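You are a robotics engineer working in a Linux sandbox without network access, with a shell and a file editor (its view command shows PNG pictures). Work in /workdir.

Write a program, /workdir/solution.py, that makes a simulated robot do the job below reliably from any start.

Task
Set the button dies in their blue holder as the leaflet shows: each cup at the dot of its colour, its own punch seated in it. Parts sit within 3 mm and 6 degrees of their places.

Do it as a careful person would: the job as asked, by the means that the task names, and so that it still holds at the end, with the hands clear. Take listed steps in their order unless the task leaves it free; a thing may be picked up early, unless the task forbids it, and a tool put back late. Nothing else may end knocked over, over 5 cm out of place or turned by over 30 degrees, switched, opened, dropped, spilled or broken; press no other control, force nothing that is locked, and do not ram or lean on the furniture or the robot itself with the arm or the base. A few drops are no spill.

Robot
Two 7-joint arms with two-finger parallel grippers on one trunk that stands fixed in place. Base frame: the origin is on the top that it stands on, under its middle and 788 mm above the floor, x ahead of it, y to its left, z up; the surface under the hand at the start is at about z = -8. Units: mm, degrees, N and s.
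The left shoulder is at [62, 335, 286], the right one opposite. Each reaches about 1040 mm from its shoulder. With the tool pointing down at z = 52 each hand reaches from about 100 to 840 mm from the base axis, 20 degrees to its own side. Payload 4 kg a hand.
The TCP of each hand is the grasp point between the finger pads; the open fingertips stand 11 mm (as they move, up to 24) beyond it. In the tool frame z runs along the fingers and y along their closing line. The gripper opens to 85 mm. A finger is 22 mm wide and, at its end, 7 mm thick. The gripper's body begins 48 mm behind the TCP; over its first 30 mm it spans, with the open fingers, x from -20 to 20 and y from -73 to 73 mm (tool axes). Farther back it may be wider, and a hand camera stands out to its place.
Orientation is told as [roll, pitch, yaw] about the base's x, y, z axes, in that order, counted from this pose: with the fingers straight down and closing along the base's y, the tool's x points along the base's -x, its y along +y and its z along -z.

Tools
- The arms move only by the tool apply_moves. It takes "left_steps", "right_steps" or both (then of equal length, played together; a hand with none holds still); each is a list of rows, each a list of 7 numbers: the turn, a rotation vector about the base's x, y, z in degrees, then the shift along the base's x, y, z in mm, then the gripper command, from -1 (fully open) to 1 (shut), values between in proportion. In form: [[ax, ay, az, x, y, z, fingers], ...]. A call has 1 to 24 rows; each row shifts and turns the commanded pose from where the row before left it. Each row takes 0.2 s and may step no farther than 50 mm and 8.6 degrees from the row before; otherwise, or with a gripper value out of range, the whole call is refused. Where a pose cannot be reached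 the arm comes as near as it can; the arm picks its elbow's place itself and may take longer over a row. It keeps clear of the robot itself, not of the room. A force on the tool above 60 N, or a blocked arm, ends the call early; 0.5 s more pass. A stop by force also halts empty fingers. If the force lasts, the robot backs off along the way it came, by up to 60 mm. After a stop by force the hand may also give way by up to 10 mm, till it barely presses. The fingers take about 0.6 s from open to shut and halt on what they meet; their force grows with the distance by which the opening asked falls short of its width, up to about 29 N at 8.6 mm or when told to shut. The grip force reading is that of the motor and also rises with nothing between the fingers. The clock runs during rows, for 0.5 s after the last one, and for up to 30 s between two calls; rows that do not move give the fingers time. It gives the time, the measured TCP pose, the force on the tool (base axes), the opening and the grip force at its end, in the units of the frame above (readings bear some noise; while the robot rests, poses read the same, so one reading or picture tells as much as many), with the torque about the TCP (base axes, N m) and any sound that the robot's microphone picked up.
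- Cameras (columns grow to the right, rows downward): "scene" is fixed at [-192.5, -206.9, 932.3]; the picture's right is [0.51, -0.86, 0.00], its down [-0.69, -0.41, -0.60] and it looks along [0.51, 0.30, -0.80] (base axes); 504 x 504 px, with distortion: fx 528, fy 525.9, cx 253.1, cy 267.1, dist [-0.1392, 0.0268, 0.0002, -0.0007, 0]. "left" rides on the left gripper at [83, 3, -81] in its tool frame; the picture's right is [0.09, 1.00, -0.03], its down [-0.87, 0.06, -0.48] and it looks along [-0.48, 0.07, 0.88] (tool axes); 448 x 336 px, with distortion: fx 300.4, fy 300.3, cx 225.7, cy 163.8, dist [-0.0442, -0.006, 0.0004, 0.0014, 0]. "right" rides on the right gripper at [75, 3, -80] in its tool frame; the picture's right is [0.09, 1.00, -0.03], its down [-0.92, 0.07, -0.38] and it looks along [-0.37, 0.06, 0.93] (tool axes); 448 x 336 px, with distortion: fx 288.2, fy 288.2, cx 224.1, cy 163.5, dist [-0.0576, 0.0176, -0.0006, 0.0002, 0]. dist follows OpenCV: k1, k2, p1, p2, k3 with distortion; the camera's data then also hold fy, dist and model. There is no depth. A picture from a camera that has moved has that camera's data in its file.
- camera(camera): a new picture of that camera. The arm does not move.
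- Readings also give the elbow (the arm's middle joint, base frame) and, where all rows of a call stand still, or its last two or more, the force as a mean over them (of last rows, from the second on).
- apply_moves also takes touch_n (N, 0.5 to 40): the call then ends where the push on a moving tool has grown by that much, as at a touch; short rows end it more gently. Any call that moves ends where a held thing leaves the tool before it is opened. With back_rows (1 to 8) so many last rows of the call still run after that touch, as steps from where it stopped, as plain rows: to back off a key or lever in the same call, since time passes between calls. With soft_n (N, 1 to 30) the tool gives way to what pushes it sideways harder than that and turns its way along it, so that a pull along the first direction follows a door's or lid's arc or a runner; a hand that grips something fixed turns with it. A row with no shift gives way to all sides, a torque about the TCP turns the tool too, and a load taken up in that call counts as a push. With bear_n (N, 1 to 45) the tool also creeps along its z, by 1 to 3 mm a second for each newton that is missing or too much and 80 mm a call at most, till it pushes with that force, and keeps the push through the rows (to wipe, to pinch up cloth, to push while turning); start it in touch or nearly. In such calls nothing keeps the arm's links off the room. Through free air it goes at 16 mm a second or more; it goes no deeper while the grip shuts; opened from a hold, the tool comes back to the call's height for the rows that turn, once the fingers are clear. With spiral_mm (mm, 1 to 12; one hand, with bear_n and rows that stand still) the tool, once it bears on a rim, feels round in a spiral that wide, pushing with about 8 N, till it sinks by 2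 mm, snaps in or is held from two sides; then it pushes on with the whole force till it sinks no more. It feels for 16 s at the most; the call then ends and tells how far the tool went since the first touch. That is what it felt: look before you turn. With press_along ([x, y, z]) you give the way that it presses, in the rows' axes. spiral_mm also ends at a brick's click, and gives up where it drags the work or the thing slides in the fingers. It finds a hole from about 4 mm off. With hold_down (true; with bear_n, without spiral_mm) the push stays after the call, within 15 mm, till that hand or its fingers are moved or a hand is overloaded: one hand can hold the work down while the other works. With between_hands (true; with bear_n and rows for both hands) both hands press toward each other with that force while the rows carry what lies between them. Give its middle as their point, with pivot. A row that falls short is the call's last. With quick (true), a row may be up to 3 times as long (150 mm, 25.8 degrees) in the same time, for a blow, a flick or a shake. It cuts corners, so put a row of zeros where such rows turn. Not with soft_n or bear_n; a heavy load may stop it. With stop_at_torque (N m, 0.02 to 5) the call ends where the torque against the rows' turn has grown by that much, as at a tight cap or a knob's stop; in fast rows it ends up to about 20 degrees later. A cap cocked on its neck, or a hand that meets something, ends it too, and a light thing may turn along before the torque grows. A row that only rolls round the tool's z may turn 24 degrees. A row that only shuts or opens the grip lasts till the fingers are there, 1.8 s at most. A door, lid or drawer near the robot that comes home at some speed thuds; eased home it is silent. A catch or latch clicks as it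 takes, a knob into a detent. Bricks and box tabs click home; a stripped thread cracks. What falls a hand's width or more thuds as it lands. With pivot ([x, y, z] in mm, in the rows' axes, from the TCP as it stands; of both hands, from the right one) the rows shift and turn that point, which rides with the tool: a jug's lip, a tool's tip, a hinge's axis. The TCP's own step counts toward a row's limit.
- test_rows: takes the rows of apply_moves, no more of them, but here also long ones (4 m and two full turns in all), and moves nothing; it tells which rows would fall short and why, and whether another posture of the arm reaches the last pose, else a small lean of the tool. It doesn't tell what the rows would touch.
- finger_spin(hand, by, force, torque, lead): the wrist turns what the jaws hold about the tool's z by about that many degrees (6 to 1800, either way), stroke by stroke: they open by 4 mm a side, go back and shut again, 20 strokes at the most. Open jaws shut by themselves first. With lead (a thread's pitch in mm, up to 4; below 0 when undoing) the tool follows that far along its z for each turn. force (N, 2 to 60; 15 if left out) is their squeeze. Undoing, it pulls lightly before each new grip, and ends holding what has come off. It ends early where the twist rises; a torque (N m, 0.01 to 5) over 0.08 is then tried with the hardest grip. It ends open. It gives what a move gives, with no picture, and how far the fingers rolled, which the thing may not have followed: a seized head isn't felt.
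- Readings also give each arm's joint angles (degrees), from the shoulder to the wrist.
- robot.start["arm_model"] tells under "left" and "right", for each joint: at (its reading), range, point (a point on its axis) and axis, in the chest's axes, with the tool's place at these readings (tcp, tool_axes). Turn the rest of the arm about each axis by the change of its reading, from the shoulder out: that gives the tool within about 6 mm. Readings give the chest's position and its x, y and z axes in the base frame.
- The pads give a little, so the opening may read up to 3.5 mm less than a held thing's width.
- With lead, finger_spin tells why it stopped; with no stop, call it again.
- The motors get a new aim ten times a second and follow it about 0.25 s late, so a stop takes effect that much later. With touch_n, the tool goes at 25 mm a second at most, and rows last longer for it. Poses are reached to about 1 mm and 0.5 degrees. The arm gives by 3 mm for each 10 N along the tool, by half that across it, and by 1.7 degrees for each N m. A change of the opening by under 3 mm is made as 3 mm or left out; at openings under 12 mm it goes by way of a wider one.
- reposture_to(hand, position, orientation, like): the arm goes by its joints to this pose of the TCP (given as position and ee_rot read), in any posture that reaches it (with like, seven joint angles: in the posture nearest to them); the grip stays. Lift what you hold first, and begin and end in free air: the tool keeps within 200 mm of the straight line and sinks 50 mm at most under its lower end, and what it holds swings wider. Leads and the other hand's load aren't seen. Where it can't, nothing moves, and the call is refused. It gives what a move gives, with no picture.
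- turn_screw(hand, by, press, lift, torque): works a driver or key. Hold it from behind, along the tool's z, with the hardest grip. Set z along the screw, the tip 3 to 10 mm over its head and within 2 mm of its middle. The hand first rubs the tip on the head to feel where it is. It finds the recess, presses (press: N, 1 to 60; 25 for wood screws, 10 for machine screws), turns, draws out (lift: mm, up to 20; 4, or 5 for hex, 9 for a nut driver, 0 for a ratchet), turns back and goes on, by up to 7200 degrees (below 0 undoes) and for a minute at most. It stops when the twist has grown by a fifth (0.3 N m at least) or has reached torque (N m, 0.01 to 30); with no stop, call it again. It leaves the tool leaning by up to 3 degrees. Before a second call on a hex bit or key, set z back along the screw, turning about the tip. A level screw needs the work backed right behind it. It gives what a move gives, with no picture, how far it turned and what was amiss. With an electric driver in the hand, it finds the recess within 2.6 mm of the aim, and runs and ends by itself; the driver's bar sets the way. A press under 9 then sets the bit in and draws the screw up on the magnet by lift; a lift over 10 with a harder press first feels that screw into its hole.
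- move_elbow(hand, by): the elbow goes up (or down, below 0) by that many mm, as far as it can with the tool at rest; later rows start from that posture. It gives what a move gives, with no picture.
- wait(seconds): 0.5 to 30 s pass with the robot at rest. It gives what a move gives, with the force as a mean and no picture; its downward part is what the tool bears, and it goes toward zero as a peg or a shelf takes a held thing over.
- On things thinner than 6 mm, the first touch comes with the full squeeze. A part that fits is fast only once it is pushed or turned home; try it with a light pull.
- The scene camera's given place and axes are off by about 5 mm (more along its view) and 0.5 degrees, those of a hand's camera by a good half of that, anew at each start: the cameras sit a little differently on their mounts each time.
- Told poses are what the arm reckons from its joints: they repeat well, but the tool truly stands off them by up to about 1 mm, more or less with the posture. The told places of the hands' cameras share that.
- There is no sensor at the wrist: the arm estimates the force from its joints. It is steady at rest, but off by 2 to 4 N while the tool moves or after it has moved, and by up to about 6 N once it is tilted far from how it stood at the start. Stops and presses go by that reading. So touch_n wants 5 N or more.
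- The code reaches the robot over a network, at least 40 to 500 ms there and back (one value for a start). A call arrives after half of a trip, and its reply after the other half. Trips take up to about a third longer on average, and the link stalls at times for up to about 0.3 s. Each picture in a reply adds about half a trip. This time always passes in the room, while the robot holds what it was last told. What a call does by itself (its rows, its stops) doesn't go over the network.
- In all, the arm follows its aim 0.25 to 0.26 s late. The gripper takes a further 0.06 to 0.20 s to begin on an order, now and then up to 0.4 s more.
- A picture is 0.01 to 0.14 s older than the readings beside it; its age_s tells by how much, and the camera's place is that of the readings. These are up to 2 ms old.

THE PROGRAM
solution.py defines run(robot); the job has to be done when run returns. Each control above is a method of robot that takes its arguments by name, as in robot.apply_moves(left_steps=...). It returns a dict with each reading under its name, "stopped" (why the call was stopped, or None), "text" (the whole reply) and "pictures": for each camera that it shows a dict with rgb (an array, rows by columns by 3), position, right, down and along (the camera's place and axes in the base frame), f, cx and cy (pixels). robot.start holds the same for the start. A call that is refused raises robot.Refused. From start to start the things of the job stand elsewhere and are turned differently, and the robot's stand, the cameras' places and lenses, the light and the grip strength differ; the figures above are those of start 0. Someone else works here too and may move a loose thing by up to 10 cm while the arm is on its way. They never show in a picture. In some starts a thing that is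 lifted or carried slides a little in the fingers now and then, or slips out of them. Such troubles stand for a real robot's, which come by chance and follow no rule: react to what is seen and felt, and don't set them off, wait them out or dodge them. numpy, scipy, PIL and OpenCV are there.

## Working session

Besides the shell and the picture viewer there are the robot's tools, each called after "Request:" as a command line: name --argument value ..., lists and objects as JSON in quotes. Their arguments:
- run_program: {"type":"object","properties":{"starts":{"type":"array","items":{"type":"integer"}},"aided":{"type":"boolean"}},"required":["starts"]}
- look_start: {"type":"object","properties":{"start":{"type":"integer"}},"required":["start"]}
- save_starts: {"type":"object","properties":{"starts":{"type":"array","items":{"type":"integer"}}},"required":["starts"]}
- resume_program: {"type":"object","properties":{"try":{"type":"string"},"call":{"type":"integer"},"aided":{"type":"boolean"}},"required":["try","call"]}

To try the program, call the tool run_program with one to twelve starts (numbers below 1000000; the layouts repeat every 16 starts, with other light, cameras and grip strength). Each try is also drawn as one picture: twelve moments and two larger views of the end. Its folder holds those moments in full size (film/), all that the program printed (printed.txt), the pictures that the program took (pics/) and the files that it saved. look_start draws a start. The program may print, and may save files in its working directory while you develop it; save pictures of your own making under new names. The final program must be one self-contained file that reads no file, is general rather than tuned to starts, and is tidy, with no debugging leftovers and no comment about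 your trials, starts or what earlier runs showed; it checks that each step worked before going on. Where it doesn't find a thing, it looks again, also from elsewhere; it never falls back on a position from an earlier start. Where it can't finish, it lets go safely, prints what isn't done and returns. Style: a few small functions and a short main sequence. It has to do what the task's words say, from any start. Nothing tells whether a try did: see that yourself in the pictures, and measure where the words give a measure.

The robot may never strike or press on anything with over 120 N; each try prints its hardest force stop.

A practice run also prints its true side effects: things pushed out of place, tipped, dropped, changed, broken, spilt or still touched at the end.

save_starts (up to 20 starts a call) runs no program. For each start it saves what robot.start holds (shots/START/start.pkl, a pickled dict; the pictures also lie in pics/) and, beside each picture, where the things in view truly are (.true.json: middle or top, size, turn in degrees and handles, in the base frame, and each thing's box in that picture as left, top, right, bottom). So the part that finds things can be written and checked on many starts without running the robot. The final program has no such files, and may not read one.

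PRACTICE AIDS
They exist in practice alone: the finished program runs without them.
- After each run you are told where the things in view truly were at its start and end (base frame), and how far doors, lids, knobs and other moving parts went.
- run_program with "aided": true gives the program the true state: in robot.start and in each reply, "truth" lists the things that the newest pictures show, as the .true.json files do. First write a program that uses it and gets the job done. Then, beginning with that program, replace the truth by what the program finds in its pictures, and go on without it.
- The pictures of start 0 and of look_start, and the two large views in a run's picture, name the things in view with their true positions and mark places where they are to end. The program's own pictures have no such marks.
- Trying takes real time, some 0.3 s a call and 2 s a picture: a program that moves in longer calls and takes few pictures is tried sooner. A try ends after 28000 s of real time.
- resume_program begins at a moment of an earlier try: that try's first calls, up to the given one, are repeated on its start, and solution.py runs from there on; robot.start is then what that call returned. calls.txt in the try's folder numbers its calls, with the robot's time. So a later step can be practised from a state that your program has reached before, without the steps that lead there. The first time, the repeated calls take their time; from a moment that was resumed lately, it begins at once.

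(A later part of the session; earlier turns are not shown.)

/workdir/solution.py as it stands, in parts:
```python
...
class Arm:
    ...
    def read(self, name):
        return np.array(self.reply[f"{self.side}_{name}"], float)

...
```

Request:
run_program --starts '[5009,5010,5011,5012,5013,5014,5016,5017,5019,5020,5022,5023]'

```text
start 5009: the program ran to its end; ended at 465 s after 237 calls; force stops 0; side effects: none; picture: runs/021_start5009/film.png
truly, at the start (base frame, mm): red cup die middle [339.0, 278.0, 38.0], turned -89.0 degrees; red punch die middle [362.0, -144.0, 37.0], turned -125.0 degrees; yellow cup die middle [226.0, 208.0, 38.0], turned 156.0 degrees; green cup die middle [224.0, 276.0, 38.0], turned -97.0 degrees; green punch die middle [303.0, -197.0, 37.0], turned 132.0 degrees; blue cup die middle [284.0, 243.0, 38.0], turned -89.0 degrees; blue punch die middle [345.0, -235.0, 37.0], turned 17.0 degrees; black cup die middle [341.0, 206.0, 38.0], turned -137.0 degrees; black punch die middle [251.0, -237.0, 37.0], turned 62.0 degrees; iron heat dial middle [415.0, 437.0, 74.0], turned to 0.0 degrees (shut 0.0, open 270.0); iron middle [400.0, 437.0, 71.0], turned 1.0 degrees; die set leaflet middle [490.0, 139.0, 128.0], turned -89.0 degrees; iron plug middle [686.0, 503.0, 105.0], turned -89.0 degrees; die holder middle [293.0, 25.0, 30.0], turned -89.0 degrees; iron cord middle [612.0, 480.0, 17.0]; green work board middle [288.0, 24.0, 15.0], turned -89.0 degrees
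truly, at the end (base frame, mm): red cup die middle [295.0, 126.0, 43.0], turned -29.0 degrees; red punch die middle [295.0, 126.0, 70.0], turned -125.0 degrees; yellow cup die middle [296.0, 79.0, 43.0], turned 156.0 degrees; yellow punch die middle [296.0, 79.0, 70.0], turned 49.0 degrees; green cup die middle [297.0, 30.0, 43.0], turned -36.0 degrees; green punch die middle [297.0, 30.0, 70.0], turned 132.0 degrees; blue cup die middle [298.0, -20.0, 43.0], turned -89.0 degrees; blue punch die middle [298.0, -20.0, 70.0], turned 17.0 degrees; black cup die middle [299.0, -74.0, 43.0], turned -137.0 degrees; black punch die middle [299.0, -74.0, 70.0], turned 62.0 degrees; presser foot lever middle [405.0, -577.0, 181.0], turned to 48.0 degrees (shut 0.0, open 50.0); sewing machine needle bar middle [395.0, -627.0, 155.0], slid to 0.0 (shut 0.0, open 24.0); iron heat dial middle [415.0, 437.0, 74.0], turned to 0.0 degrees (shut 0.0, open 270.0); sewing machine middle [424.0, -743.0, 155.0], turned -89.0 degrees; iron middle [400.0, 437.0, 71.0], turned 1.0 degrees; thread spool middle [430.0, -442.0, 21.0], turned -28.0 degrees
truly, parts that move: iron heat dial turns from 0 (shut) to 270 (open) degrees: 0 at the start, 0 to 0 on the way, 0 at the end; sewing box right lid turns from 0 (shut) to 115 (open) degrees: -0 at the start, -0 to -0 on the way, -0 at the end; bobbin winder start key slides from 0 (shut) to 2 (open) mm: -0 at the start, -0 to -0 on the way, -0 at the end; presser foot lever turns from 0 (shut) to 50 (open) degrees: 48 at the start, 48 to 48 on the way, 48 at the end; sewing machine needle bar slides from 0 (shut) to 24 (open) mm: 0 at the start, 0 to 0 on the way, 0 at the end
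All cups and punches are seated.

start 5010: the program ran to its end; ended at 599 s after 269 calls; force stops 0; side effects: none; picture: runs/021_start5010/film.png
truly, at the start (base frame, mm): red cup die middle [324.0, 276.0, 36.0], turned -99.0 degrees; red punch die middle [154.0, -171.0, 35.0], turned 19.0 degrees; yellow cup die middle [193.0, 224.0, 36.0], turned 135.0 degrees; yellow punch die middle [231.0, -190.0, 35.0], turned 117.0 degrees; green cup die middle [204.0, 294.0, 36.0], turned -122.0 degrees; green punch die middle [183.0, -214.0, 35.0], turned 5.0 degrees; blue cup die middle [259.0, 250.0, 36.0], turned -26.0 degrees; blue punch die middle [248.0, -264.0, 35.0], turned -157.0 degrees; black cup die middle [312.0, 201.0, 36.0], turned -99.0 degrees; black punch die middle [105.0, -232.0, 35.0], turned -89.0 degrees; sewing box right lid middle [599.0, 688.0, 95.0], turned to -0.0 degrees (shut 0.0, open 115.0); die set leaflet middle [463.0, 97.0, 124.0], turned -99.0 degrees; iron heat dial middle [440.0, 404.0, 70.0], turned to 0.0 degrees (shut 0.0, open 270.0); starch bottle trigger middle [507.0, -187.0, 171.0], turned to -0.0 degrees (shut 0.0, open 20.0); coat button middle [333.0, 627.0, -2.0], turned -111.0 degrees; coat button middle [338.0, 657.0, -2.0], turned -112.0 degrees
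truly, at the end (base frame, mm): red cup die middle [251.0, 126.0, 41.0], turned 141.0 degrees; red punch die middle [251.0, 127.0, 70.0], turned 20.0 degrees; yellow cup die middle [243.0, 77.0, 41.0], turned 150.0 degrees; yellow punch die middle [243.0, 77.0, 70.0], turned 117.0 degrees; green cup die middle [235.0, 26.0, 41.0], turned -46.0 degrees; green punch die middle [235.0, 26.0, 70.0], turned -25.0 degrees; blue cup die middle [227.0, -26.0, 41.0], turned 4.0 degrees; blue punch die middle [227.0, -25.0, 70.0], turned -157.0 degrees; black cup die middle [219.0, -82.0, 41.0], turned -99.0 degrees; black punch die middle [220.0, -82.0, 70.0], turned 107.0 degrees; presser foot lever middle [257.0, -593.0, 177.0], turned to 48.0 degrees (shut 0.0, open 50.0); sewing machine needle bar middle [238.0, -641.0, 151.0], slid to 0.0 (shut 0.0, open 24.0); iron heat dial middle [440.0, 404.0, 70.0], turned to 0.0 degrees (shut 0.0, open 270.0); sewing machine middle [247.0, -760.0, 151.0], turned -99.0 degrees; bobbin winder spindle middle [404.0, -475.0, 35.0], turned to -0.0 degrees (shut 0.0, open 360.0); bobbin winder start key middle [369.0, -440.0, 33.0], slid to -0.0 (shut 0.0, open 2.0)
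truly, parts that move: sewing box right lid turns from 0 (shut) to 115 (open) degrees: -0 at the start, -0 to -0 on the way, -0 at the end; iron heat dial turns from 0 (shut) to 270 (open) degrees: 0 at the start, 0 to 0 on the way, 0 at the end; starch bottle trigger turns from 0 (shut) to 20 (open) degrees: -0 at the start, -0 to -0 on the way, -0 at the end; bobbin winder start key slides from 0 (shut) to 2 (open) mm: -0 at the start, -0 to -0 on the way, -0 at the end; bobbin winder spindle turns from 0 (shut) to 360 (open) degrees: -0 at the start, -0 to -0 on the way, -0 at the end; presser foot lever turns from 0 (shut) to 50 (open) degrees: 48 at the start, 48 to 48 on the way, 48 at the end; sewing machine needle bar slides from 0 (shut) to 24 (open) mm: 0 at the start, 0 to 0 on the way, 0 at the end
red punch: the fingers did not get it
All cups and punches are seated.

start 5011: the program ran to its end; ended at 449 s after 239 calls; force stops 0; side effects: none; picture: runs/021_start5011/film.png
truly, at the start (base frame, mm): red cup die middle [315.0, 353.0, 34.0], turned -50.0 degrees; red punch die middle [367.0, -95.0, 34.0], turned 83.0 degrees; yellow cup die middle [201.0, 272.0, 34.0], turned -85.0 degrees; yellow punch die middle [214.0, -109.0, 34.0], turned 17.0 degrees; green cup die middle [195.0, 343.0, 34.0], turned 83.0 degrees; green punch die middle [308.0, -148.0, 34.0], turned -107.0 degrees; blue cup die middle [259.0, 313.0, 34.0], turned 55.0 degrees; blue punch die middle [356.0, -185.0, 34.0], turned 164.0 degrees; black cup die middle [322.0, 279.0, 34.0], turned -85.0 degrees; black punch die middle [230.0, -184.0, 34.0], turned -4.0 degrees; iron heat dial middle [398.0, 507.0, 69.0], turned to 0.0 degrees (shut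 0.0, open 270.0); iron middle [383.0, 505.0, 66.0], turned 5.0 degrees; die holder middle [284.0, 85.0, 27.0], turned -85.0 degrees; die set leaflet middle [493.0, 214.0, 123.0], turned -85.0 degrees; iron plug middle [665.0, 590.0, 100.0], turned -85.0 degrees; green work board middle [279.0, 85.0, 11.0], turned -85.0 degrees
truly, at the end (base frame, mm): red cup die middle [280.0, 192.0, 40.0], turned -5.0 degrees; red punch die middle [280.0, 192.0, 68.0], turned 83.0 degrees; yellow cup die middle [284.0, 142.0, 40.0], turned -10.0 degrees; yellow punch die middle [284.0, 142.0, 68.0], turned 17.0 degrees; green cup die middle [288.0, 92.0, 40.0], turned -158.0 degrees; green punch die middle [289.0, 92.0, 68.0], turned -107.0 degrees; blue cup die middle [293.0, 39.0, 40.0], turned 85.0 degrees; blue punch die middle [293.0, 39.0, 68.0], turned 164.0 degrees; black cup die middle [298.0, -18.0, 40.0], turned -85.0 degrees; black punch die middle [297.0, -18.0, 68.0], turned -4.0 degrees; sewing machine start key middle [428.0, -552.0, 168.0], slid to -0.0 (shut 0.0, open 2.0); presser foot lever middle [455.0, -505.0, 176.0], turned to 48.0 degrees (shut 0.0, open 50.0); sewing machine needle bar middle [448.0, -556.0, 150.0], slid to 0.0 (shut 0.0, open 24.0); iron heat dial middle [398.0, 507.0, 69.0], turned to 0.0 degrees (shut 0.0, open 270.0); sewing machine middle [485.0, -670.0, 150.0], turned -85.0 degrees; sewing machine stitch dial middle [413.0, -812.0, 145.0], turned to 0.0 degrees (shut 0.0, open 120.0)
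truly, parts that move: iron heat dial turns from 0 (shut) to 270 (open) degrees: 0 at the start, 0 to 0 on the way, 0 at the end; bobbin winder start key slides from 0 (shut) to 2 (open) mm: -0 at the start, -0 to -0 on the way, -0 at the end; sewing machine start key slides from 0 (shut) to 2 (open) mm: -0 at the start, -0 to -0 on the way, -0 at the end; presser foot lever turns from 0 (shut) to 50 (open) degrees: 48 at the start, 48 to 48 on the way, 48 at the end; sewing machine needle bar slides from 0 (shut) to 24 (open) mm: 0 at the start, 0 to 0 on the way, 0 at the end; sewing machine stitch dial turns from 0 (shut) to 120 (open) degrees: 0 at the start, 0 to 0 on the way, 0 at the end
All cups and punches are seated.

start 5012: the program ran to its end; ended at 448 s after 238 calls; force stops 0; side effects: none; picture: runs/021_start5012/film.png
truly, at the start (base frame, mm): red cup die middle [323.0, 345.0, 40.0], turned -139.0 degrees; red punch die middle [259.0, -106.0, 39.0], turned 58.0 degrees; yellow punch die middle [373.0, -84.0, 39.0], turned 31.0 degrees; green cup die middle [268.0, 304.0, 40.0], turned -13.0 degrees; green punch die middle [379.0, -154.0, 39.0], turned 153.0 degrees; blue cup die middle [203.0, 333.0, 40.0], turned -16.0 degrees; blue punch die middle [323.0, -156.0, 39.0], turned -22.0 degrees; black cup die middle [331.0, 271.0, 40.0], turned -54.0 degrees; black punch die middle [258.0, -207.0, 39.0], turned 6.0 degrees; iron heat dial middle [403.0, 500.0, 74.0], turned to 0.0 degrees (shut 0.0, open 270.0); iron middle [388.0, 499.0, 71.0], turned 6.0 degrees; iron plug middle [668.0, 588.0, 105.0], turned -84.0 degrees; die holder middle [297.0, 77.0, 32.0], turned -84.0 degrees; die set leaflet middle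 [504.0, 209.0, 128.0], turned -84.0 degrees; iron cord middle [596.0, 559.0, 17.0]; green work board middle [292.0, 76.0, 16.0], turned -84.0 degrees
truly, at the end (base frame, mm): red cup die middle [291.0, 184.0, 45.0], turned -93.0 degrees; red punch die middle [291.0, 184.0, 74.0], turned 58.0 degrees; yellow cup die middle [295.0, 134.0, 45.0], turned 171.0 degrees; yellow punch die middle [295.0, 134.0, 74.0], turned 32.0 degrees; green cup die middle [300.0, 84.0, 45.0], turned 17.0 degrees; green punch die middle [300.0, 84.0, 74.0], turned 152.0 degrees; blue cup die middle [306.0, 30.0, 45.0], turned 59.0 degrees; blue punch die middle [306.0, 30.0, 74.0], turned -22.0 degrees; black cup die middle [313.0, -26.0, 45.0], turned -53.0 degrees; black punch die middle [313.0, -26.0, 74.0], turned 7.0 degrees; sewing machine start key middle [452.0, -558.0, 173.0], slid to -0.0 (shut 0.0, open 2.0); presser foot lever middle [479.0, -511.0, 181.0], turned to 48.0 degrees (shut 0.0, open 50.0); sewing machine needle bar middle [472.0, -562.0, 155.0], slid to 0.0 (shut 0.0, open 24.0); sewing machine presser bar middle [495.0, -561.0, 112.0], slid to 12.0 (shut 0.0, open 12.0); iron heat dial middle [403.0, 500.0, 74.0], turned to 0.0 degrees (shut 0.0, open 270.0); sewing machine presser foot middle [486.0, -562.0, 72.0], slid to -0.0 (shut 0.0, open 5.0)
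truly, parts that move: iron heat dial turns from 0 (shut) to 270 (open) degrees: 0 at the start, 0 to 0 on the way, 0 at the end; bobbin winder start key slides from 0 (shut) to 2 (open) mm: -0 at the start, -0 to -0 on the way, -0 at the end; presser foot lever turns from 0 (shut) to 50 (open) degrees: 48 at the start, 48 to 48 on the way, 48 at the end; sewing machine needle bar slides from 0 (shut) to 24 (open) mm: 0 at the start, 0 to 0 on the way, 0 at the end; sewing machine presser bar slides from 0 (shut) to 12 (open) mm: 12 at the start, 12 to 12 on the way, 12 at the end; sewing machine presser foot slides from 0 (shut) to 5 (open) mm: -0 at the start, -0 to -0 on the way, -0 at the end; sewing machine start key slides from 0 (shut) to 2 (open) mm: -0 at the start, -0 to -0 on the way, -0 at the end
All cups and punches are seated.

start 5013: the program ran to its end; ended at 484 s after 240 calls; force stops 0; side effects: none; picture: runs/021_start5013/film.png
truly, at the start (base frame, mm): red cup die middle [294.0, 306.0, 41.0], turned -82.0 degrees; red punch die middle [367.0, -132.0, 41.0], turned -4.0 degrees; yellow cup die middle [188.0, 222.0, 41.0], turned 128.0 degrees; yellow punch die middle [257.0, -147.0, 41.0], turned 50.0 degrees; green cup die middle [178.0, 290.0, 41.0], turned 128.0 degrees; green punch die middle [359.0, -193.0, 41.0], turned 135.0 degrees; blue cup die middle [242.0, 264.0, 41.0], turned 50.0 degrees; blue punch die middle [316.0, -175.0, 41.0], turned -30.0 degrees; black cup die middle [304.0, 234.0, 41.0], turned -82.0 degrees; black punch die middle [239.0, -229.0, 41.0], turned -9.0 degrees; iron heat dial middle [350.0, 468.0, 77.0], turned to 0.0 degrees (shut 0.0, open 270.0); die set leaflet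 middle [460.0, 181.0, 131.0], turned -82.0 degrees; iron plug middle [612.0, 565.0, 108.0], turned -82.0 degrees; die holder middle [277.0, 44.0, 34.0], turned -82.0 degrees; iron middle [335.0, 466.0, 74.0], turned 8.0 degrees; green work board middle [272.0, 44.0, 19.0], turned -82.0 degrees
truly, at the end (base frame, mm): red cup die middle [268.0, 147.0, 47.0], turned -22.0 degrees; red punch die middle [267.0, 147.0, 74.0], turned -4.0 degrees; yellow cup die middle [274.0, 100.0, 47.0], turned 157.0 degrees; yellow punch die middle [274.0, 100.0, 74.0], turned 50.0 degrees; green cup die middle [281.0, 51.0, 47.0], turned -142.0 degrees; green punch die middle [281.0, 51.0, 74.0], turned 135.0 degrees; blue cup die middle [288.0, 0.0, 47.0], turned 50.0 degrees; blue punch die middle [287.0, 0.0, 74.0], turned -30.0 degrees; black cup die middle [295.0, -54.0, 47.0], turned -82.0 degrees; black punch die middle [295.0, -54.0, 74.0], turned -9.0 degrees; sewing machine start key middle [434.0, -588.0, 176.0], slid to -0.0 (shut 0.0, open 2.0); presser foot lever middle [459.0, -540.0, 184.0], turned to 48.0 degrees (shut 0.0, open 50.0); sewing machine needle bar middle [454.0, -590.0, 158.0], slid to 0.0 (shut 0.0, open 24.0); iron heat dial middle [350.0, 468.0, 77.0], turned to 0.0 degrees (shut 0.0, open 270.0); sewing machine middle [497.0, -702.0, 158.0], turned -82.0 degrees; iron middle [335.0, 466.0, 74.0], turned 8.0 degrees
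truly, parts that move: iron heat dial turns from 0 (shut) to 270 (open) degrees: 0 at the start, 0 to 0 on the way, 0 at the end; starch bottle trigger turns from 0 (shut) to 20 (open) degrees: -0 at the start, -0 to -0 on the way, -0 at the end; bobbin winder start key slides from 0 (shut) to 2 (open) mm: -0 at the start, -0 to -0 on the way, -0 at the end; sewing box right lid turns from 0 (shut) to 115 (open) degrees: -0 at the start, -0 to -0 on the way, -0 at the end; sewing machine start key slides from 0 (shut) to 2 (open) mm: -0 at the start, -0 to -0 on the way, -0 at the end; presser foot lever turns from 0 (shut) to 50 (open) degrees: 48 at the start, 48 to 48 on the way, 48 at the end; sewing machine needle bar slides from 0 (shut) to 24 (open) mm: 0 at the start, 0 to 0 on the way, 0 at the end
All cups and punches are seated.

start 5014: the program ran to its end; ended at 470 s after 237 calls; force stops 0; side effects: none; picture: runs/021_start5014/film.png
truly, at the start (base frame, mm): red cup die middle [335.0, 250.0, 41.0], turned -98.0 degrees; red punch die middle [292.0, -183.0, 41.0], turned 11.0 degrees; yellow cup die middle [213.0, 198.0, 41.0], turned -98.0 degrees; yellow punch die middle [151.0, -181.0, 41.0], turned -15.0 degrees; green cup die middle [222.0, 265.0, 41.0], turned -98.0 degrees; green punch die middle [282.0, -240.0, 41.0], turned -55.0 degrees; blue cup die middle [275.0, 224.0, 41.0], turned 147.0 degrees; blue punch die middle [210.0, -215.0, 41.0], turned 135.0 degrees; black cup die middle [326.0, 179.0, 41.0], turned -152.0 degrees; black punch die middle [166.0, -236.0, 41.0], turned 154.0 degrees; die set leaflet middle [464.0, 91.0, 132.0], turned -98.0 degrees; die holder middle [251.0, 8.0, 34.0],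 turned -98.0 degrees; green work board middle [246.0, 9.0, 19.0], turned -98.0 degrees; iron heat dial middle [434.0, 397.0, 78.0], turned to 0.0 degrees (shut 0.0, open 270.0); iron middle [420.0, 399.0, 75.0], turned -8.0 degrees; starch bottle middle [523.0, -182.0, 112.0], turned -101.0 degrees
truly, at the end (base frame, mm): red cup die middle [269.0, 107.0, 47.0], turned -143.0 degrees; red punch die middle [269.0, 107.0, 74.0], turned 11.0 degrees; yellow cup die middle [263.0, 61.0, 47.0], turned -98.0 degrees; yellow punch die middle [263.0, 62.0, 74.0], turned -61.0 degrees; green cup die middle [256.0, 13.0, 47.0], turned -113.0 degrees; green punch die middle [256.0, 13.0, 74.0], turned -55.0 degrees; blue cup die middle [250.0, -37.0, 47.0], turned 147.0 degrees; blue punch die middle [250.0, -37.0, 74.0], turned 135.0 degrees; black cup die middle [243.0, -90.0, 47.0], turned -152.0 degrees; black punch die middle [242.0, -90.0, 74.0], turned 49.0 degrees; presser foot lever middle [270.0, -603.0, 185.0], turned to 48.0 degrees (shut 0.0, open 50.0); sewing machine needle bar middle [252.0, -651.0, 159.0], slid to 0.0 (shut 0.0, open 24.0); iron heat dial middle [434.0, 397.0, 78.0], turned to 0.0 degrees (shut 0.0, open 270.0); bobbin winder spindle middle [415.0, -483.0, 43.0], turned to -0.0 degrees (shut 0.0, open 360.0); sewing machine middle [263.0, -771.0, 159.0], turned -98.0 degrees; bobbin winder start key middle [379.0, -448.0, 42.0], slid to -0.0 (shut 0.0, open 2.0)
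truly, parts that move: iron heat dial turns from 0 (shut) to 270 (open) degrees: 0 at the start, 0 to 0 on the way, 0 at the end; bobbin winder start key slides from 0 (shut) to 2 (open) mm: -0 at the start, -0 to -0 on the way, -0 at the end; sewing machine presser foot slides from 0 (shut) to 5 (open) mm: -0 at the start, -0 to -0 on the way, -0 at the end; bobbin winder spindle turns from 0 (shut) to 360 (open) degrees: -0 at the start, -0 to -0 on the way, -0 at the end; presser foot lever turns from 0 (shut) to 50 (open) degrees: 48 at the start, 48 to 48 on the way, 48 at the end; sewing machine needle bar slides from 0 (shut) to 24 (open) mm: 0 at the start, 0 to 0 on the way, 0 at the end
All cups and punches are seated.

start 5016: the program ran to its end; ended at 622 s after 266 calls; force stops 0; side effects: none; picture: runs/021_start5016/film.png
truly, at the start (base frame, mm): red cup die middle [337.0, 373.0, 35.0], turned 166.0 degrees; red punch die middle [372.0, -65.0, 34.0], turned -48.0 degrees; yellow cup die middle [224.0, 297.0, 35.0], turned -87.0 degrees; yellow punch die middle [243.0, -60.0, 34.0], turned 147.0 degrees; green cup die middle [220.0, 366.0, 35.0], turned -97.0 degrees; green punch die middle [310.0, -123.0, 34.0], turned 172.0 degrees; blue cup die middle [281.0, 335.0, 35.0], turned -87.0 degrees; blue punch die middle [364.0, -159.0, 34.0], turned -13.0 degrees; black cup die middle [341.0, 300.0, 35.0], turned -87.0 degrees; black punch die middle [249.0, -150.0, 34.0], turned -166.0 degrees; iron heat dial middle [406.0, 529.0, 70.0], turned to 0.0 degrees (shut 0.0, open 270.0); iron plug middle [675.0, 604.0, 101.0], turned -87.0 degrees; iron middle [391.0, 528.0, 67.0], turned 3.0 degrees; iron cord middle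 [601.0, 578.0, 13.0]; starch bottle trigger middle [631.0, -24.0, 171.0], turned to -0.0 degrees (shut 0.0, open 20.0); die holder middle [299.0, 112.0, 27.0], turned -87.0 degrees
truly, at the end (base frame, mm): red cup die middle [298.0, 217.0, 40.0], turned -179.0 degrees; red punch die middle [298.0, 217.0, 68.0], turned -38.0 degrees; yellow cup die middle [300.0, 168.0, 40.0], turned -93.0 degrees; yellow punch die middle [300.0, 168.0, 68.0], turned 147.0 degrees; green cup die middle [303.0, 118.0, 40.0], turned -127.0 degrees; green punch die middle [303.0, 118.0, 68.0], turned 172.0 degrees; blue cup die middle [306.0, 66.0, 40.0], turned -87.0 degrees; blue punch die middle [306.0, 66.0, 68.0], turned -13.0 degrees; black cup die middle [309.0, 12.0, 40.0], turned -83.0 degrees; black punch die middle [309.0, 11.0, 68.0], turned -166.0 degrees; presser foot lever middle [433.0, -485.0, 177.0], turned to 48.0 degrees (shut 0.0, open 50.0); sewing machine needle bar middle [424.0, -535.0, 151.0], slid to 0.0 (shut 0.0, open 24.0); sewing machine middle [457.0, -650.0, 151.0], turned -87.0 degrees; iron heat dial middle [406.0, 529.0, 70.0], turned to 0.0 degrees (shut 0.0, open 270.0); sewing machine stitch dial middle [381.0, -790.0, 146.0], turned to 0.0 degrees (shut 0.0, open 120.0); iron middle [391.0, 528.0, 67.0], turned 3.0 degrees
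truly, parts that move: iron heat dial turns from 0 (shut) to 270 (open) degrees: 0 at the start, 0 to 0 on the way, 0 at the end; starch bottle trigger turns from 0 (shut) to 20 (open) degrees: -0 at the start, -0 to -0 on the way, -0 at the end; bobbin winder start key slides from 0 (shut) to 2 (open) mm: -0 at the start, -0 to -0 on the way, -0 at the end; sewing machine presser foot slides from 0 (shut) to 5 (open) mm: -0 at the start, -0 to -0 on the way, -0 at the end; presser foot lever turns from 0 (shut) to 50 (open) degrees: 48 at the start, 48 to 48 on the way, 48 at the end; sewing machine needle bar slides from 0 (shut) to 24 (open) mm: 0 at the start, 0 to 0 on the way, 0 at the end; sewing machine stitch dial turns from 0 (shut) to 120 (open) degrees: 0 at the start, 0 to 0 on the way, 0 at the end
red punch: it slipped out of the fingers
All cups and punches are seated.

start 5017: the program ran to its end; ended at 512 s after 265 calls; force stops 0; side effects: none; picture: runs/021_start5017/film.png
truly, at the start (base frame, mm): red cup die middle [332.0, 276.0, 38.0], turned -97.0 degrees; red punch die middle [183.0, -149.0, 37.0], turned -165.0 degrees; yellow cup die middle [208.0, 222.0, 38.0], turned -43.0 degrees; yellow punch die middle [264.0, -150.0, 37.0], turned -21.0 degrees; green cup die middle [216.0, 290.0, 38.0], turned -97.0 degrees; green punch die middle [214.0, -179.0, 37.0], turned -140.0 degrees; blue cup die middle [271.0, 249.0, 38.0], turned -164.0 degrees; blue punch die middle [296.0, -224.0, 37.0], turned 122.0 degrees; black cup die middle [323.0, 204.0, 38.0], turned -97.0 degrees; black punch die middle [149.0, -230.0, 37.0], turned -144.0 degrees; die set leaflet middle [460.0, 112.0, 127.0], turned -97.0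 degrees; iron heat dial middle [428.0, 419.0, 73.0], turned to 0.0 degrees (shut 0.0, open 270.0); starch bottle trigger middle [527.0, -162.0, 175.0], turned to -0.0 degrees (shut 0.0, open 20.0); sewing box right lid middle [579.0, 707.0, 99.0], turned to -0.0 degrees (shut 0.0, open 115.0); die holder middle [249.0, 27.0, 30.0], turned -97.0 degrees; iron middle [413.0, 420.0, 70.0], turned -7.0 degrees
truly, at the end (base frame, mm): red cup die middle [266.0, 130.0, 43.0], turned -37.0 degrees; red punch die middle [266.0, 130.0, 71.0], turned 180.0 degrees; yellow cup die middle [261.0, 82.0, 43.0], turned -44.0 degrees; yellow punch die middle [261.0, 82.0, 71.0], turned -18.0 degrees; green cup die middle [255.0, 32.0, 43.0], turned -37.0 degrees; green punch die middle [255.0, 33.0, 71.0], turned -140.0 degrees; blue cup die middle [248.0, -19.0, 43.0], turned -134.0 degrees; blue punch die middle [249.0, -18.0, 71.0], turned 122.0 degrees; black cup die middle [242.0, -73.0, 43.0], turned -97.0 degrees; black punch die middle [242.0, -73.0, 71.0], turned 96.0 degrees; presser foot lever middle [275.0, -584.0, 181.0], turned to 48.0 degrees (shut 0.0, open 50.0); sewing machine needle bar middle [257.0, -632.0, 154.0], slid to 0.0 (shut 0.0, open 24.0); sewing machine middle [270.0, -751.0, 154.0], turned -97.0 degrees; iron heat dial middle [428.0, 419.0, 73.0], turned to 0.0 degrees (shut 0.0, open 270.0); bobbin winder spindle middle [418.0, -462.0, 38.0], turned to -0.0 degrees (shut 0.0, open 360.0); bobbin winder start key middle [382.0, -427.0, 37.0], slid to -0.0 (shut 0.0, open 2.0)
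truly, parts that move: iron heat dial turns from 0 (shut) to 270 (open) degrees: 0 at the start, 0 to 0 on the way, 0 at the end; starch bottle trigger turns from 0 (shut) to 20 (open) degrees: -0 at the start, -0 to -0 on the way, -0 at the end; sewing box right lid turns from 0 (shut) to 115 (open) degrees: -0 at the start, -0 to -0 on the way, -0 at the end; bobbin winder start key slides from 0 (shut) to 2 (open) mm: -0 at the start, -0 to -0 on the way, -0 at the end; bobbin winder spindle turns from 0 (shut) to 360 (open) degrees: -0 at the start, -0 to -0 on the way, -0 at the end; presser foot lever turns from 0 (shut) to 50 (open) degrees: 48 at the start, 48 to 48 on the way, 48 at the end; sewing machine needle bar slides from 0 (shut) to 24 (open) mm: 0 at the start, 0 to 0 on the way, 0 at the end
yellow punch: it slipped out of the fingers
All cups and punches are seated.

start 5019: the program ran to its end; ended at 479 s after 240 calls; force stops 0; side effects: none; picture: runs/021_start5019/film.png
truly, at the start (base frame, mm): red cup die middle [324.0, 291.0, 43.0], turned 117.0 degrees; red punch die middle [197.0, -127.0, 42.0], turned -16.0 degrees; yellow cup die middle [202.0, 229.0, 43.0], turned -19.0 degrees; yellow punch die middle [304.0, -174.0, 42.0], turned 120.0 degrees; green cup die middle [222.0, 273.0, 41.0], turned -44.0 degrees; green punch die middle [300.0, -236.0, 42.0], turned 180.0 degrees; blue cup die middle [264.0, 260.0, 43.0], turned 160.0 degrees; blue punch die middle [247.0, -186.0, 42.0], turned -123.0 degrees; black cup die middle [320.0, 218.0, 43.0], turned -160.0 degrees; black punch die middle [155.0, -232.0, 42.0], turned -86.0 degrees; die set leaflet middle [463.0, 134.0, 132.0], turned -93.0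 degrees; iron heat dial middle [410.0, 437.0, 78.0], turned to 0.0 degrees (shut 0.0, open 270.0); die holder middle [256.0, 35.0, 35.0], turned -93.0 degrees; starch bottle middle [538.0, -141.0, 111.0], turned -135.0 degrees; green work board middle [251.0, 36.0, 20.0], turned -93.0 degrees; iron middle [395.0, 438.0, 75.0], turned -3.0 degrees
truly, at the end (base frame, mm): red cup die middle [267.0, 139.0, 48.0], turned 177.0 degrees; red punch die middle [267.0, 139.0, 76.0], turned -16.0 degrees; yellow cup die middle [264.0, 91.0, 48.0], turned -19.0 degrees; yellow punch die middle [263.0, 91.0, 76.0], turned 120.0 degrees; green cup die middle [261.0, 41.0, 48.0], turned 91.0 degrees; green punch die middle [261.0, 40.0, 76.0], turned -180.0 degrees; blue cup die middle [258.0, -11.0, 48.0], turned -174.0 degrees; blue punch die middle [257.0, -11.0, 76.0], turned -124.0 degrees; black cup die middle [255.0, -66.0, 48.0], turned -160.0 degrees; black punch die middle [254.0, -66.0, 76.0], turned 169.0 degrees; presser foot lever middle [320.0, -573.0, 185.0], turned to 48.0 degrees (shut 0.0, open 50.0); sewing machine needle bar middle [306.0, -622.0, 159.0], slid to 0.0 (shut 0.0, open 24.0); sewing machine middle [326.0, -740.0, 159.0], turned -93.0 degrees; iron heat dial middle [410.0, 437.0, 78.0], turned to 0.0 degrees (shut 0.0, open 270.0); thread spool middle [269.0, -455.0, 25.0], turned -84.0 degrees; bobbin winder spindle middle [456.0, -442.0, 43.0], turned to -0.0 degrees (shut 0.0, open 360.0)
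truly, parts that move: iron heat dial turns from 0 (shut) to 270 (open) degrees: 0 at the start, 0 to 0 on the way, 0 at the end; bobbin winder start key slides from 0 (shut) to 2 (open) mm: -0 at the start, -0 to -0 on the way, -0 at the end; sewing box right lid turns from 0 (shut) to 115 (open) degrees: -0 at the start, -0 to -0 on the way, -0 at the end; bobbin winder spindle turns from 0 (shut) to 360 (open) degrees: -0 at the start, -0 to -0 on the way, -0 at the end; presser foot lever turns from 0 (shut) to 50 (open) degrees: 48 at the start, 48 to 48 on the way, 48 at the end; sewing machine needle bar slides from 0 (shut) to 24 (open) mm: 0 at the start, 0 to 0 on the way, 0 at the end
All cups and punches are seated.

start 5020: the program ran to its end; ended at 460 s after 242 calls; force stops 0; side effects: none; picture: runs/021_start5020/film.png
truly, at the start (base frame, mm): red cup die middle [181.0, 267.0, 33.0], turned -159.0 degrees; red punch die middle [323.0, -113.0, 34.0], turned -156.0 degrees; yellow cup die middle [340.0, 301.0, 33.0], turned 45.0 degrees; yellow punch die middle [224.0, -108.0, 34.0], turned -157.0 degrees; green cup die middle [199.0, 316.0, 34.0], turned -159.0 degrees; green punch die middle [274.0, -157.0, 34.0], turned 166.0 degrees; blue cup die middle [258.0, 282.0, 34.0], turned 38.0 degrees; blue punch die middle [313.0, -183.0, 34.0], turned 178.0 degrees; black cup die middle [315.0, 244.0, 34.0], turned -65.0 degrees; black punch die middle [219.0, -178.0, 34.0], turned 150.0 degrees; starch bottle trigger middle [569.0, -94.0, 172.0], turned to -0.0 degrees (shut 0.0, open 20.0); die set leaflet middle [463.0, 173.0, 124.0], turned -90.0 degrees; iron heat dial middle [392.0, 472.0, 71.0], turned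 to 0.0 degrees (shut 0.0, open 270.0); die holder middle [264.0, 62.0, 27.0], turned -90.0 degrees; green work board middle [259.0, 62.0, 12.0], turned -90.0 degrees; starch bottle middle [576.0, -124.0, 104.0], turned -78.0 degrees
truly, at the end (base frame, mm): red cup die middle [268.0, 164.0, 40.0], turned -8.0 degrees; red punch die middle [268.0, 164.0, 67.0], turned -156.0 degrees; yellow cup die middle [268.0, 117.0, 40.0], turned 0.0 degrees; yellow punch die middle [268.0, 117.0, 67.0], turned -157.0 degrees; green cup die middle [268.0, 67.0, 40.0], turned -99.0 degrees; green punch die middle [268.0, 67.0, 67.0], turned 166.0 degrees; blue cup die middle [269.0, 16.0, 40.0], turned 38.0 degrees; blue punch die middle [268.0, 16.0, 67.0], turned 178.0 degrees; black cup die middle [269.0, -37.0, 40.0], turned -64.0 degrees; black punch die middle [269.0, -37.0, 67.0], turned 150.0 degrees; presser foot lever middle [367.0, -541.0, 178.0], turned to 48.0 degrees (shut 0.0, open 50.0); sewing machine needle bar middle [356.0, -591.0, 151.0], slid to 0.0 (shut 0.0, open 24.0); sewing machine middle [383.0, -708.0, 152.0], turned -90.0 degrees; iron heat dial middle [392.0, 472.0, 71.0], turned to 0.0 degrees (shut 0.0, open 270.0); sewing machine stitch dial middle [300.0, -843.0, 147.0], turned to 0.0 degrees (shut 0.0, open 120.0); iron middle [377.0, 472.0, 67.0], turned 0.0 degrees
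truly, parts that move: starch bottle trigger turns from 0 (shut) to 20 (open) degrees: -0 at the start, -0 to -0 on the way, -0 at the end; iron heat dial turns from 0 (shut) to 270 (open) degrees: 0 at the start, 0 to 0 on the way, 0 at the end; sewing box right lid turns from 0 (shut) to 115 (open) degrees: -0 at the start, -0 to -0 on the way, -0 at the end; bobbin winder start key slides from 0 (shut) to 2 (open) mm: -0 at the start, -0 to -0 on the way, -0 at the end; presser foot lever turns from 0 (shut) to 50 (open) degrees: 48 at the start, 48 to 48 on the way, 48 at the end; sewing machine needle bar slides from 0 (shut) to 24 (open) mm: 0 at the start, 0 to 0 on the way, 0 at the end; sewing machine stitch dial turns from 0 (shut) to 120 (open) degrees: 0 at the start, 0 to 0 on the way, 0 at the end
All cups and punches are seated.

start 5022: the program ran to its end; ended at 509 s after 238 calls; force stops 0; side effects: none; picture: runs/021_start5022/film.png
truly, at the start (base frame, mm): red cup die middle [326.0, 339.0, 36.0], turned -150.0 degrees; red punch die middle [260.0, -122.0, 36.0], turned 99.0 degrees; yellow cup die middle [222.0, 252.0, 36.0], turned -81.0 degrees; yellow punch die middle [404.0, -106.0, 36.0], turned 44.0 degrees; green cup die middle [211.0, 320.0, 36.0], turned -119.0 degrees; green punch die middle [341.0, -147.0, 36.0], turned 130.0 degrees; blue cup die middle [275.0, 296.0, 36.0], turned 137.0 degrees; blue punch die middle [416.0, -170.0, 36.0], turned 127.0 degrees; black cup die middle [338.0, 267.0, 36.0], turned -11.0 degrees; black punch die middle [298.0, -199.0, 36.0], turned 55.0 degrees; iron heat dial middle [379.0, 502.0, 72.0], turned to 0.0 degrees (shut 0.0, open 270.0); iron middle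 [364.0, 500.0, 69.0], turned 9.0 degrees; starch bottle trigger middle [638.0, 2.0, 173.0], turned to -0.0 degrees (shut 0.0, open 20.0); die holder middle [315.0, 77.0, 28.0], turned -81.0 degrees; die set leaflet middle [495.0, 217.0, 126.0], turned -81.0 degrees; green work board middle [310.0, 76.0, 14.0], turned -81.0 degrees
truly, at the end (base frame, mm): red cup die middle [303.0, 180.0, 42.0], turned 180.0 degrees; red punch die middle [303.0, 180.0, 69.0], turned 99.0 degrees; yellow cup die middle [311.0, 133.0, 42.0], turned -81.0 degrees; yellow punch die middle [311.0, 133.0, 69.0], turned 44.0 degrees; green cup die middle [318.0, 84.0, 42.0], turned -59.0 degrees; green punch die middle [318.0, 84.0, 69.0], turned 130.0 degrees; blue cup die middle [327.0, 33.0, 42.0], turned 122.0 degrees; blue punch die middle [327.0, 33.0, 69.0], turned 127.0 degrees; black punch die middle [336.0, -22.0, 69.0], turned 55.0 degrees; presser foot lever middle [509.0, -503.0, 179.0], turned to 48.0 degrees (shut 0.0, open 50.0); iron heat dial middle [379.0, 502.0, 72.0], turned to 0.0 degrees (shut 0.0, open 270.0); sewing machine presser foot middle [519.0, -554.0, 69.0], slid to -0.0 (shut 0.0, open 5.0); sewing machine middle [550.0, -665.0, 153.0], turned -81.0 degrees; iron middle [364.0, 500.0, 69.0], turned 9.0 degrees; sewing machine stitch dial middle [489.0, -812.0, 148.0], turned to 0.0 degrees (shut 0.0, open 120.0); thread spool middle [409.0, -412.0, 19.0], turned -23.0 degrees
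truly, parts that move: iron heat dial turns from 0 (shut) to 270 (open) degrees: 0 at the start, 0 to 0 on the way, 0 at the end; starch bottle trigger turns from 0 (shut) to 20 (open) degrees: -0 at the start, -0 to -0 on the way, -0 at the end; sewing box right lid turns from 0 (shut) to 115 (open) degrees: -0 at the start, -0 to -0 on the way, -0 at the end; presser foot lever turns from 0 (shut) to 50 (open) degrees: 48 at the start, 48 to 48 on the way, 48 at the end; sewing machine presser foot slides from 0 (shut) to 5 (open) mm: -0 at the start, -0 to -0 on the way, -0 at the end; sewing machine stitch dial turns from 0 (shut) to 120 (open) degrees: 0 at the start, 0 to 0 on the way, 0 at the end
All cups and punches are seated.

start 5023: the program ran to its end; ended at 449 s after 237 calls; force stops 0; side effects: none; picture: runs/021_start5023/film.png
truly, at the start (base frame, mm): red cup die middle [371.0, 329.0, 40.0], turned -100.0 degrees; red punch die middle [175.0, -85.0, 40.0], turned 36.0 degrees; yellow cup die middle [240.0, 281.0, 40.0], turned -177.0 degrees; yellow punch die middle [297.0, -106.0, 40.0], turned 52.0 degrees; green cup die middle [253.0, 351.0, 40.0], turned -100.0 degrees; green punch die middle [292.0, -185.0, 40.0], turned 67.0 degrees; blue cup die middle [306.0, 305.0, 40.0], turned 10.0 degrees; blue punch die middle [221.0, -168.0, 40.0], turned -152.0 degrees; black cup die middle [357.0, 256.0, 40.0], turned 86.0 degrees; black punch die middle [157.0, -179.0, 40.0], turned -102.0 degrees; iron heat dial middle [492.0, 456.0, 75.0], turned to 0.0 degrees (shut 0.0, open 270.0); die set leaflet middle [506.0, 148.0, 129.0], turned -100.0 degrees; die holder middle [270.0, 80.0, 32.0], turned -100.0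 degrees; iron middle [477.0, 458.0, 72.0], turned -10.0 degrees; green work board middle [265.0, 80.0, 17.0], turned -100.0 degrees; starch bottle middle [567.0, -171.0, 108.0], turned -129.0 degrees
truly, at the end (base frame, mm): red cup die middle [294.0, 183.0, 46.0], turned -56.0 degrees; red punch die middle [294.0, 183.0, 74.0], turned 37.0 degrees; yellow cup die middle [285.0, 135.0, 46.0], turned -177.0 degrees; yellow punch die middle [285.0, 135.0, 74.0], turned 52.0 degrees; green cup die middle [276.0, 84.0, 46.0], turned -112.0 degrees; green punch die middle [276.0, 84.0, 74.0], turned 67.0 degrees; blue cup die middle [266.0, 32.0, 46.0], turned 40.0 degrees; blue punch die middle [266.0, 32.0, 74.0], turned -152.0 degrees; black cup die middle [256.0, -23.0, 46.0], turned 86.0 degrees; black punch die middle [256.0, -23.0, 74.0], turned -132.0 degrees; presser foot lever middle [278.0, -536.0, 182.0], turned to 48.0 degrees (shut 0.0, open 50.0); sewing machine needle bar middle [258.0, -582.0, 156.0], slid to 0.0 (shut 0.0, open 24.0); sewing machine middle [263.0, -702.0, 156.0], turned -100.0 degrees; iron heat dial middle [492.0, 456.0, 75.0], turned to 0.0 degrees (shut 0.0, open 270.0); bobbin winder spindle middle [428.0, -423.0, 40.0], turned to -0.0 degrees (shut 0.0, open 360.0); bobbin winder start key middle [394.0, -386.0, 38.0], slid to -0.0 (shut 0.0, open 2.0)
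truly, parts that move: iron heat dial turns from 0 (shut) to 270 (open) degrees: 0 at the start, 0 to 0 on the way, 0 at the end; bobbin winder start key slides from 0 (shut) to 2 (open) mm: -0 at the start, -0 to -0 on the way, -0 at the end; bobbin winder spindle turns from 0 (shut) to 360 (open) degrees: -0 at the start, -0 to -0 on the way, -0 at the end; presser foot lever turns from 0 (shut) to 50 (open) degrees: 48 at the start, 48 to 48 on the way, 48 at the end; sewing machine needle bar slides from 0 (shut) to 24 (open) mm: 0 at the start, 0 to 0 on the way, 0 at the end
All cups and punches are seated.
```

```bash
cd /workdir && cmp solution.py sol_v4.py && echo same && wc -l solution.py && python -c "import ast;ast.parse(open('solution.py').read());print('ok')" && ls runs/021_start5022 && cat runs/021_start5022/printed.txt | tail -20; grep -n "open(\|truth\|imwrite\|pickle" solution.py
```

```text
same
1032 solution.py
ok
calls.txt
film
film.png
pics
printed.txt
solution.py
All cups and punches are seated.
```

View /workdir/runs/021_start5022/film.png

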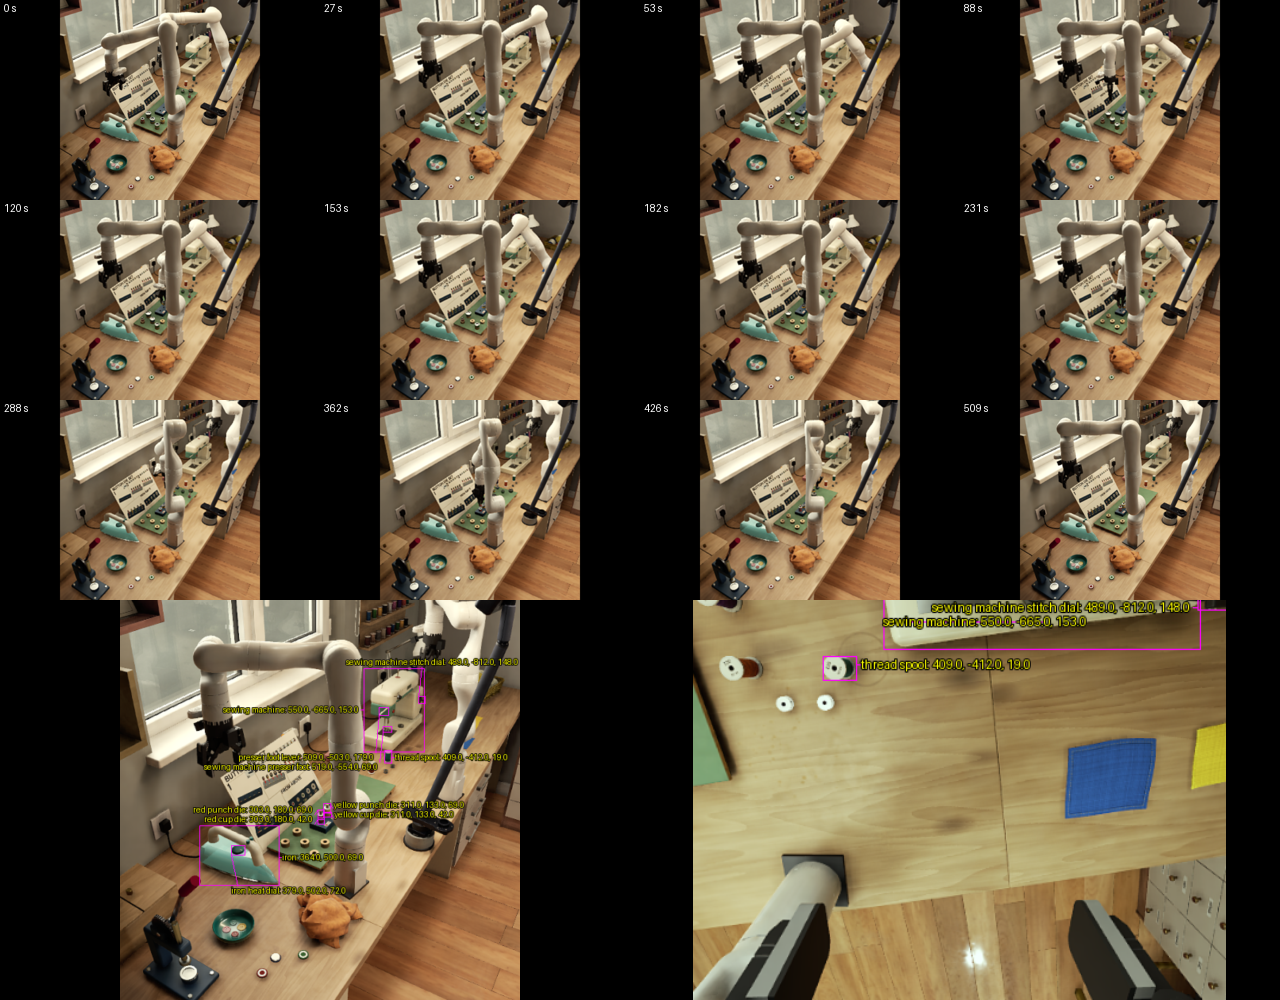

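```bash
cd /workdir && cmp solution.py runs/021_start5022/solution.py && echo same_as_run; ls runs/021_start5022/pics/*.png | tail -8; python - <<'E'
import glob
from PIL import Image
fs=sorted(glob.glob('/workdir/runs/021_start5022/pics/*.png'))[-4:]
W=Image.new('RGB',(1792,1344))
for i,f in enumerate(fs):
    im=Image.open(f).convert('RGB'); s=min(896/im.width,672/im.height)
    W.paste(im.resize((int(im.width*s),int(im.height*s)),Image.LANCZOS),((i%2)*896,(i//2)*672))
W.save('/workdir/check_5022_end.png')
E
```

```text
same_as_run
runs/021_start5022/pics/243_left.png
runs/021_start5022/pics/249_left.png
runs/021_start5022/pics/253_left.png
runs/021_start5022/pics/260_left.png
runs/021_start5022/pics/266_left.png
runs/021_start5022/pics/268_left.png
runs/021_start5022/pics/271_left.png
runs/021_start5022/pics/273_left.png
```

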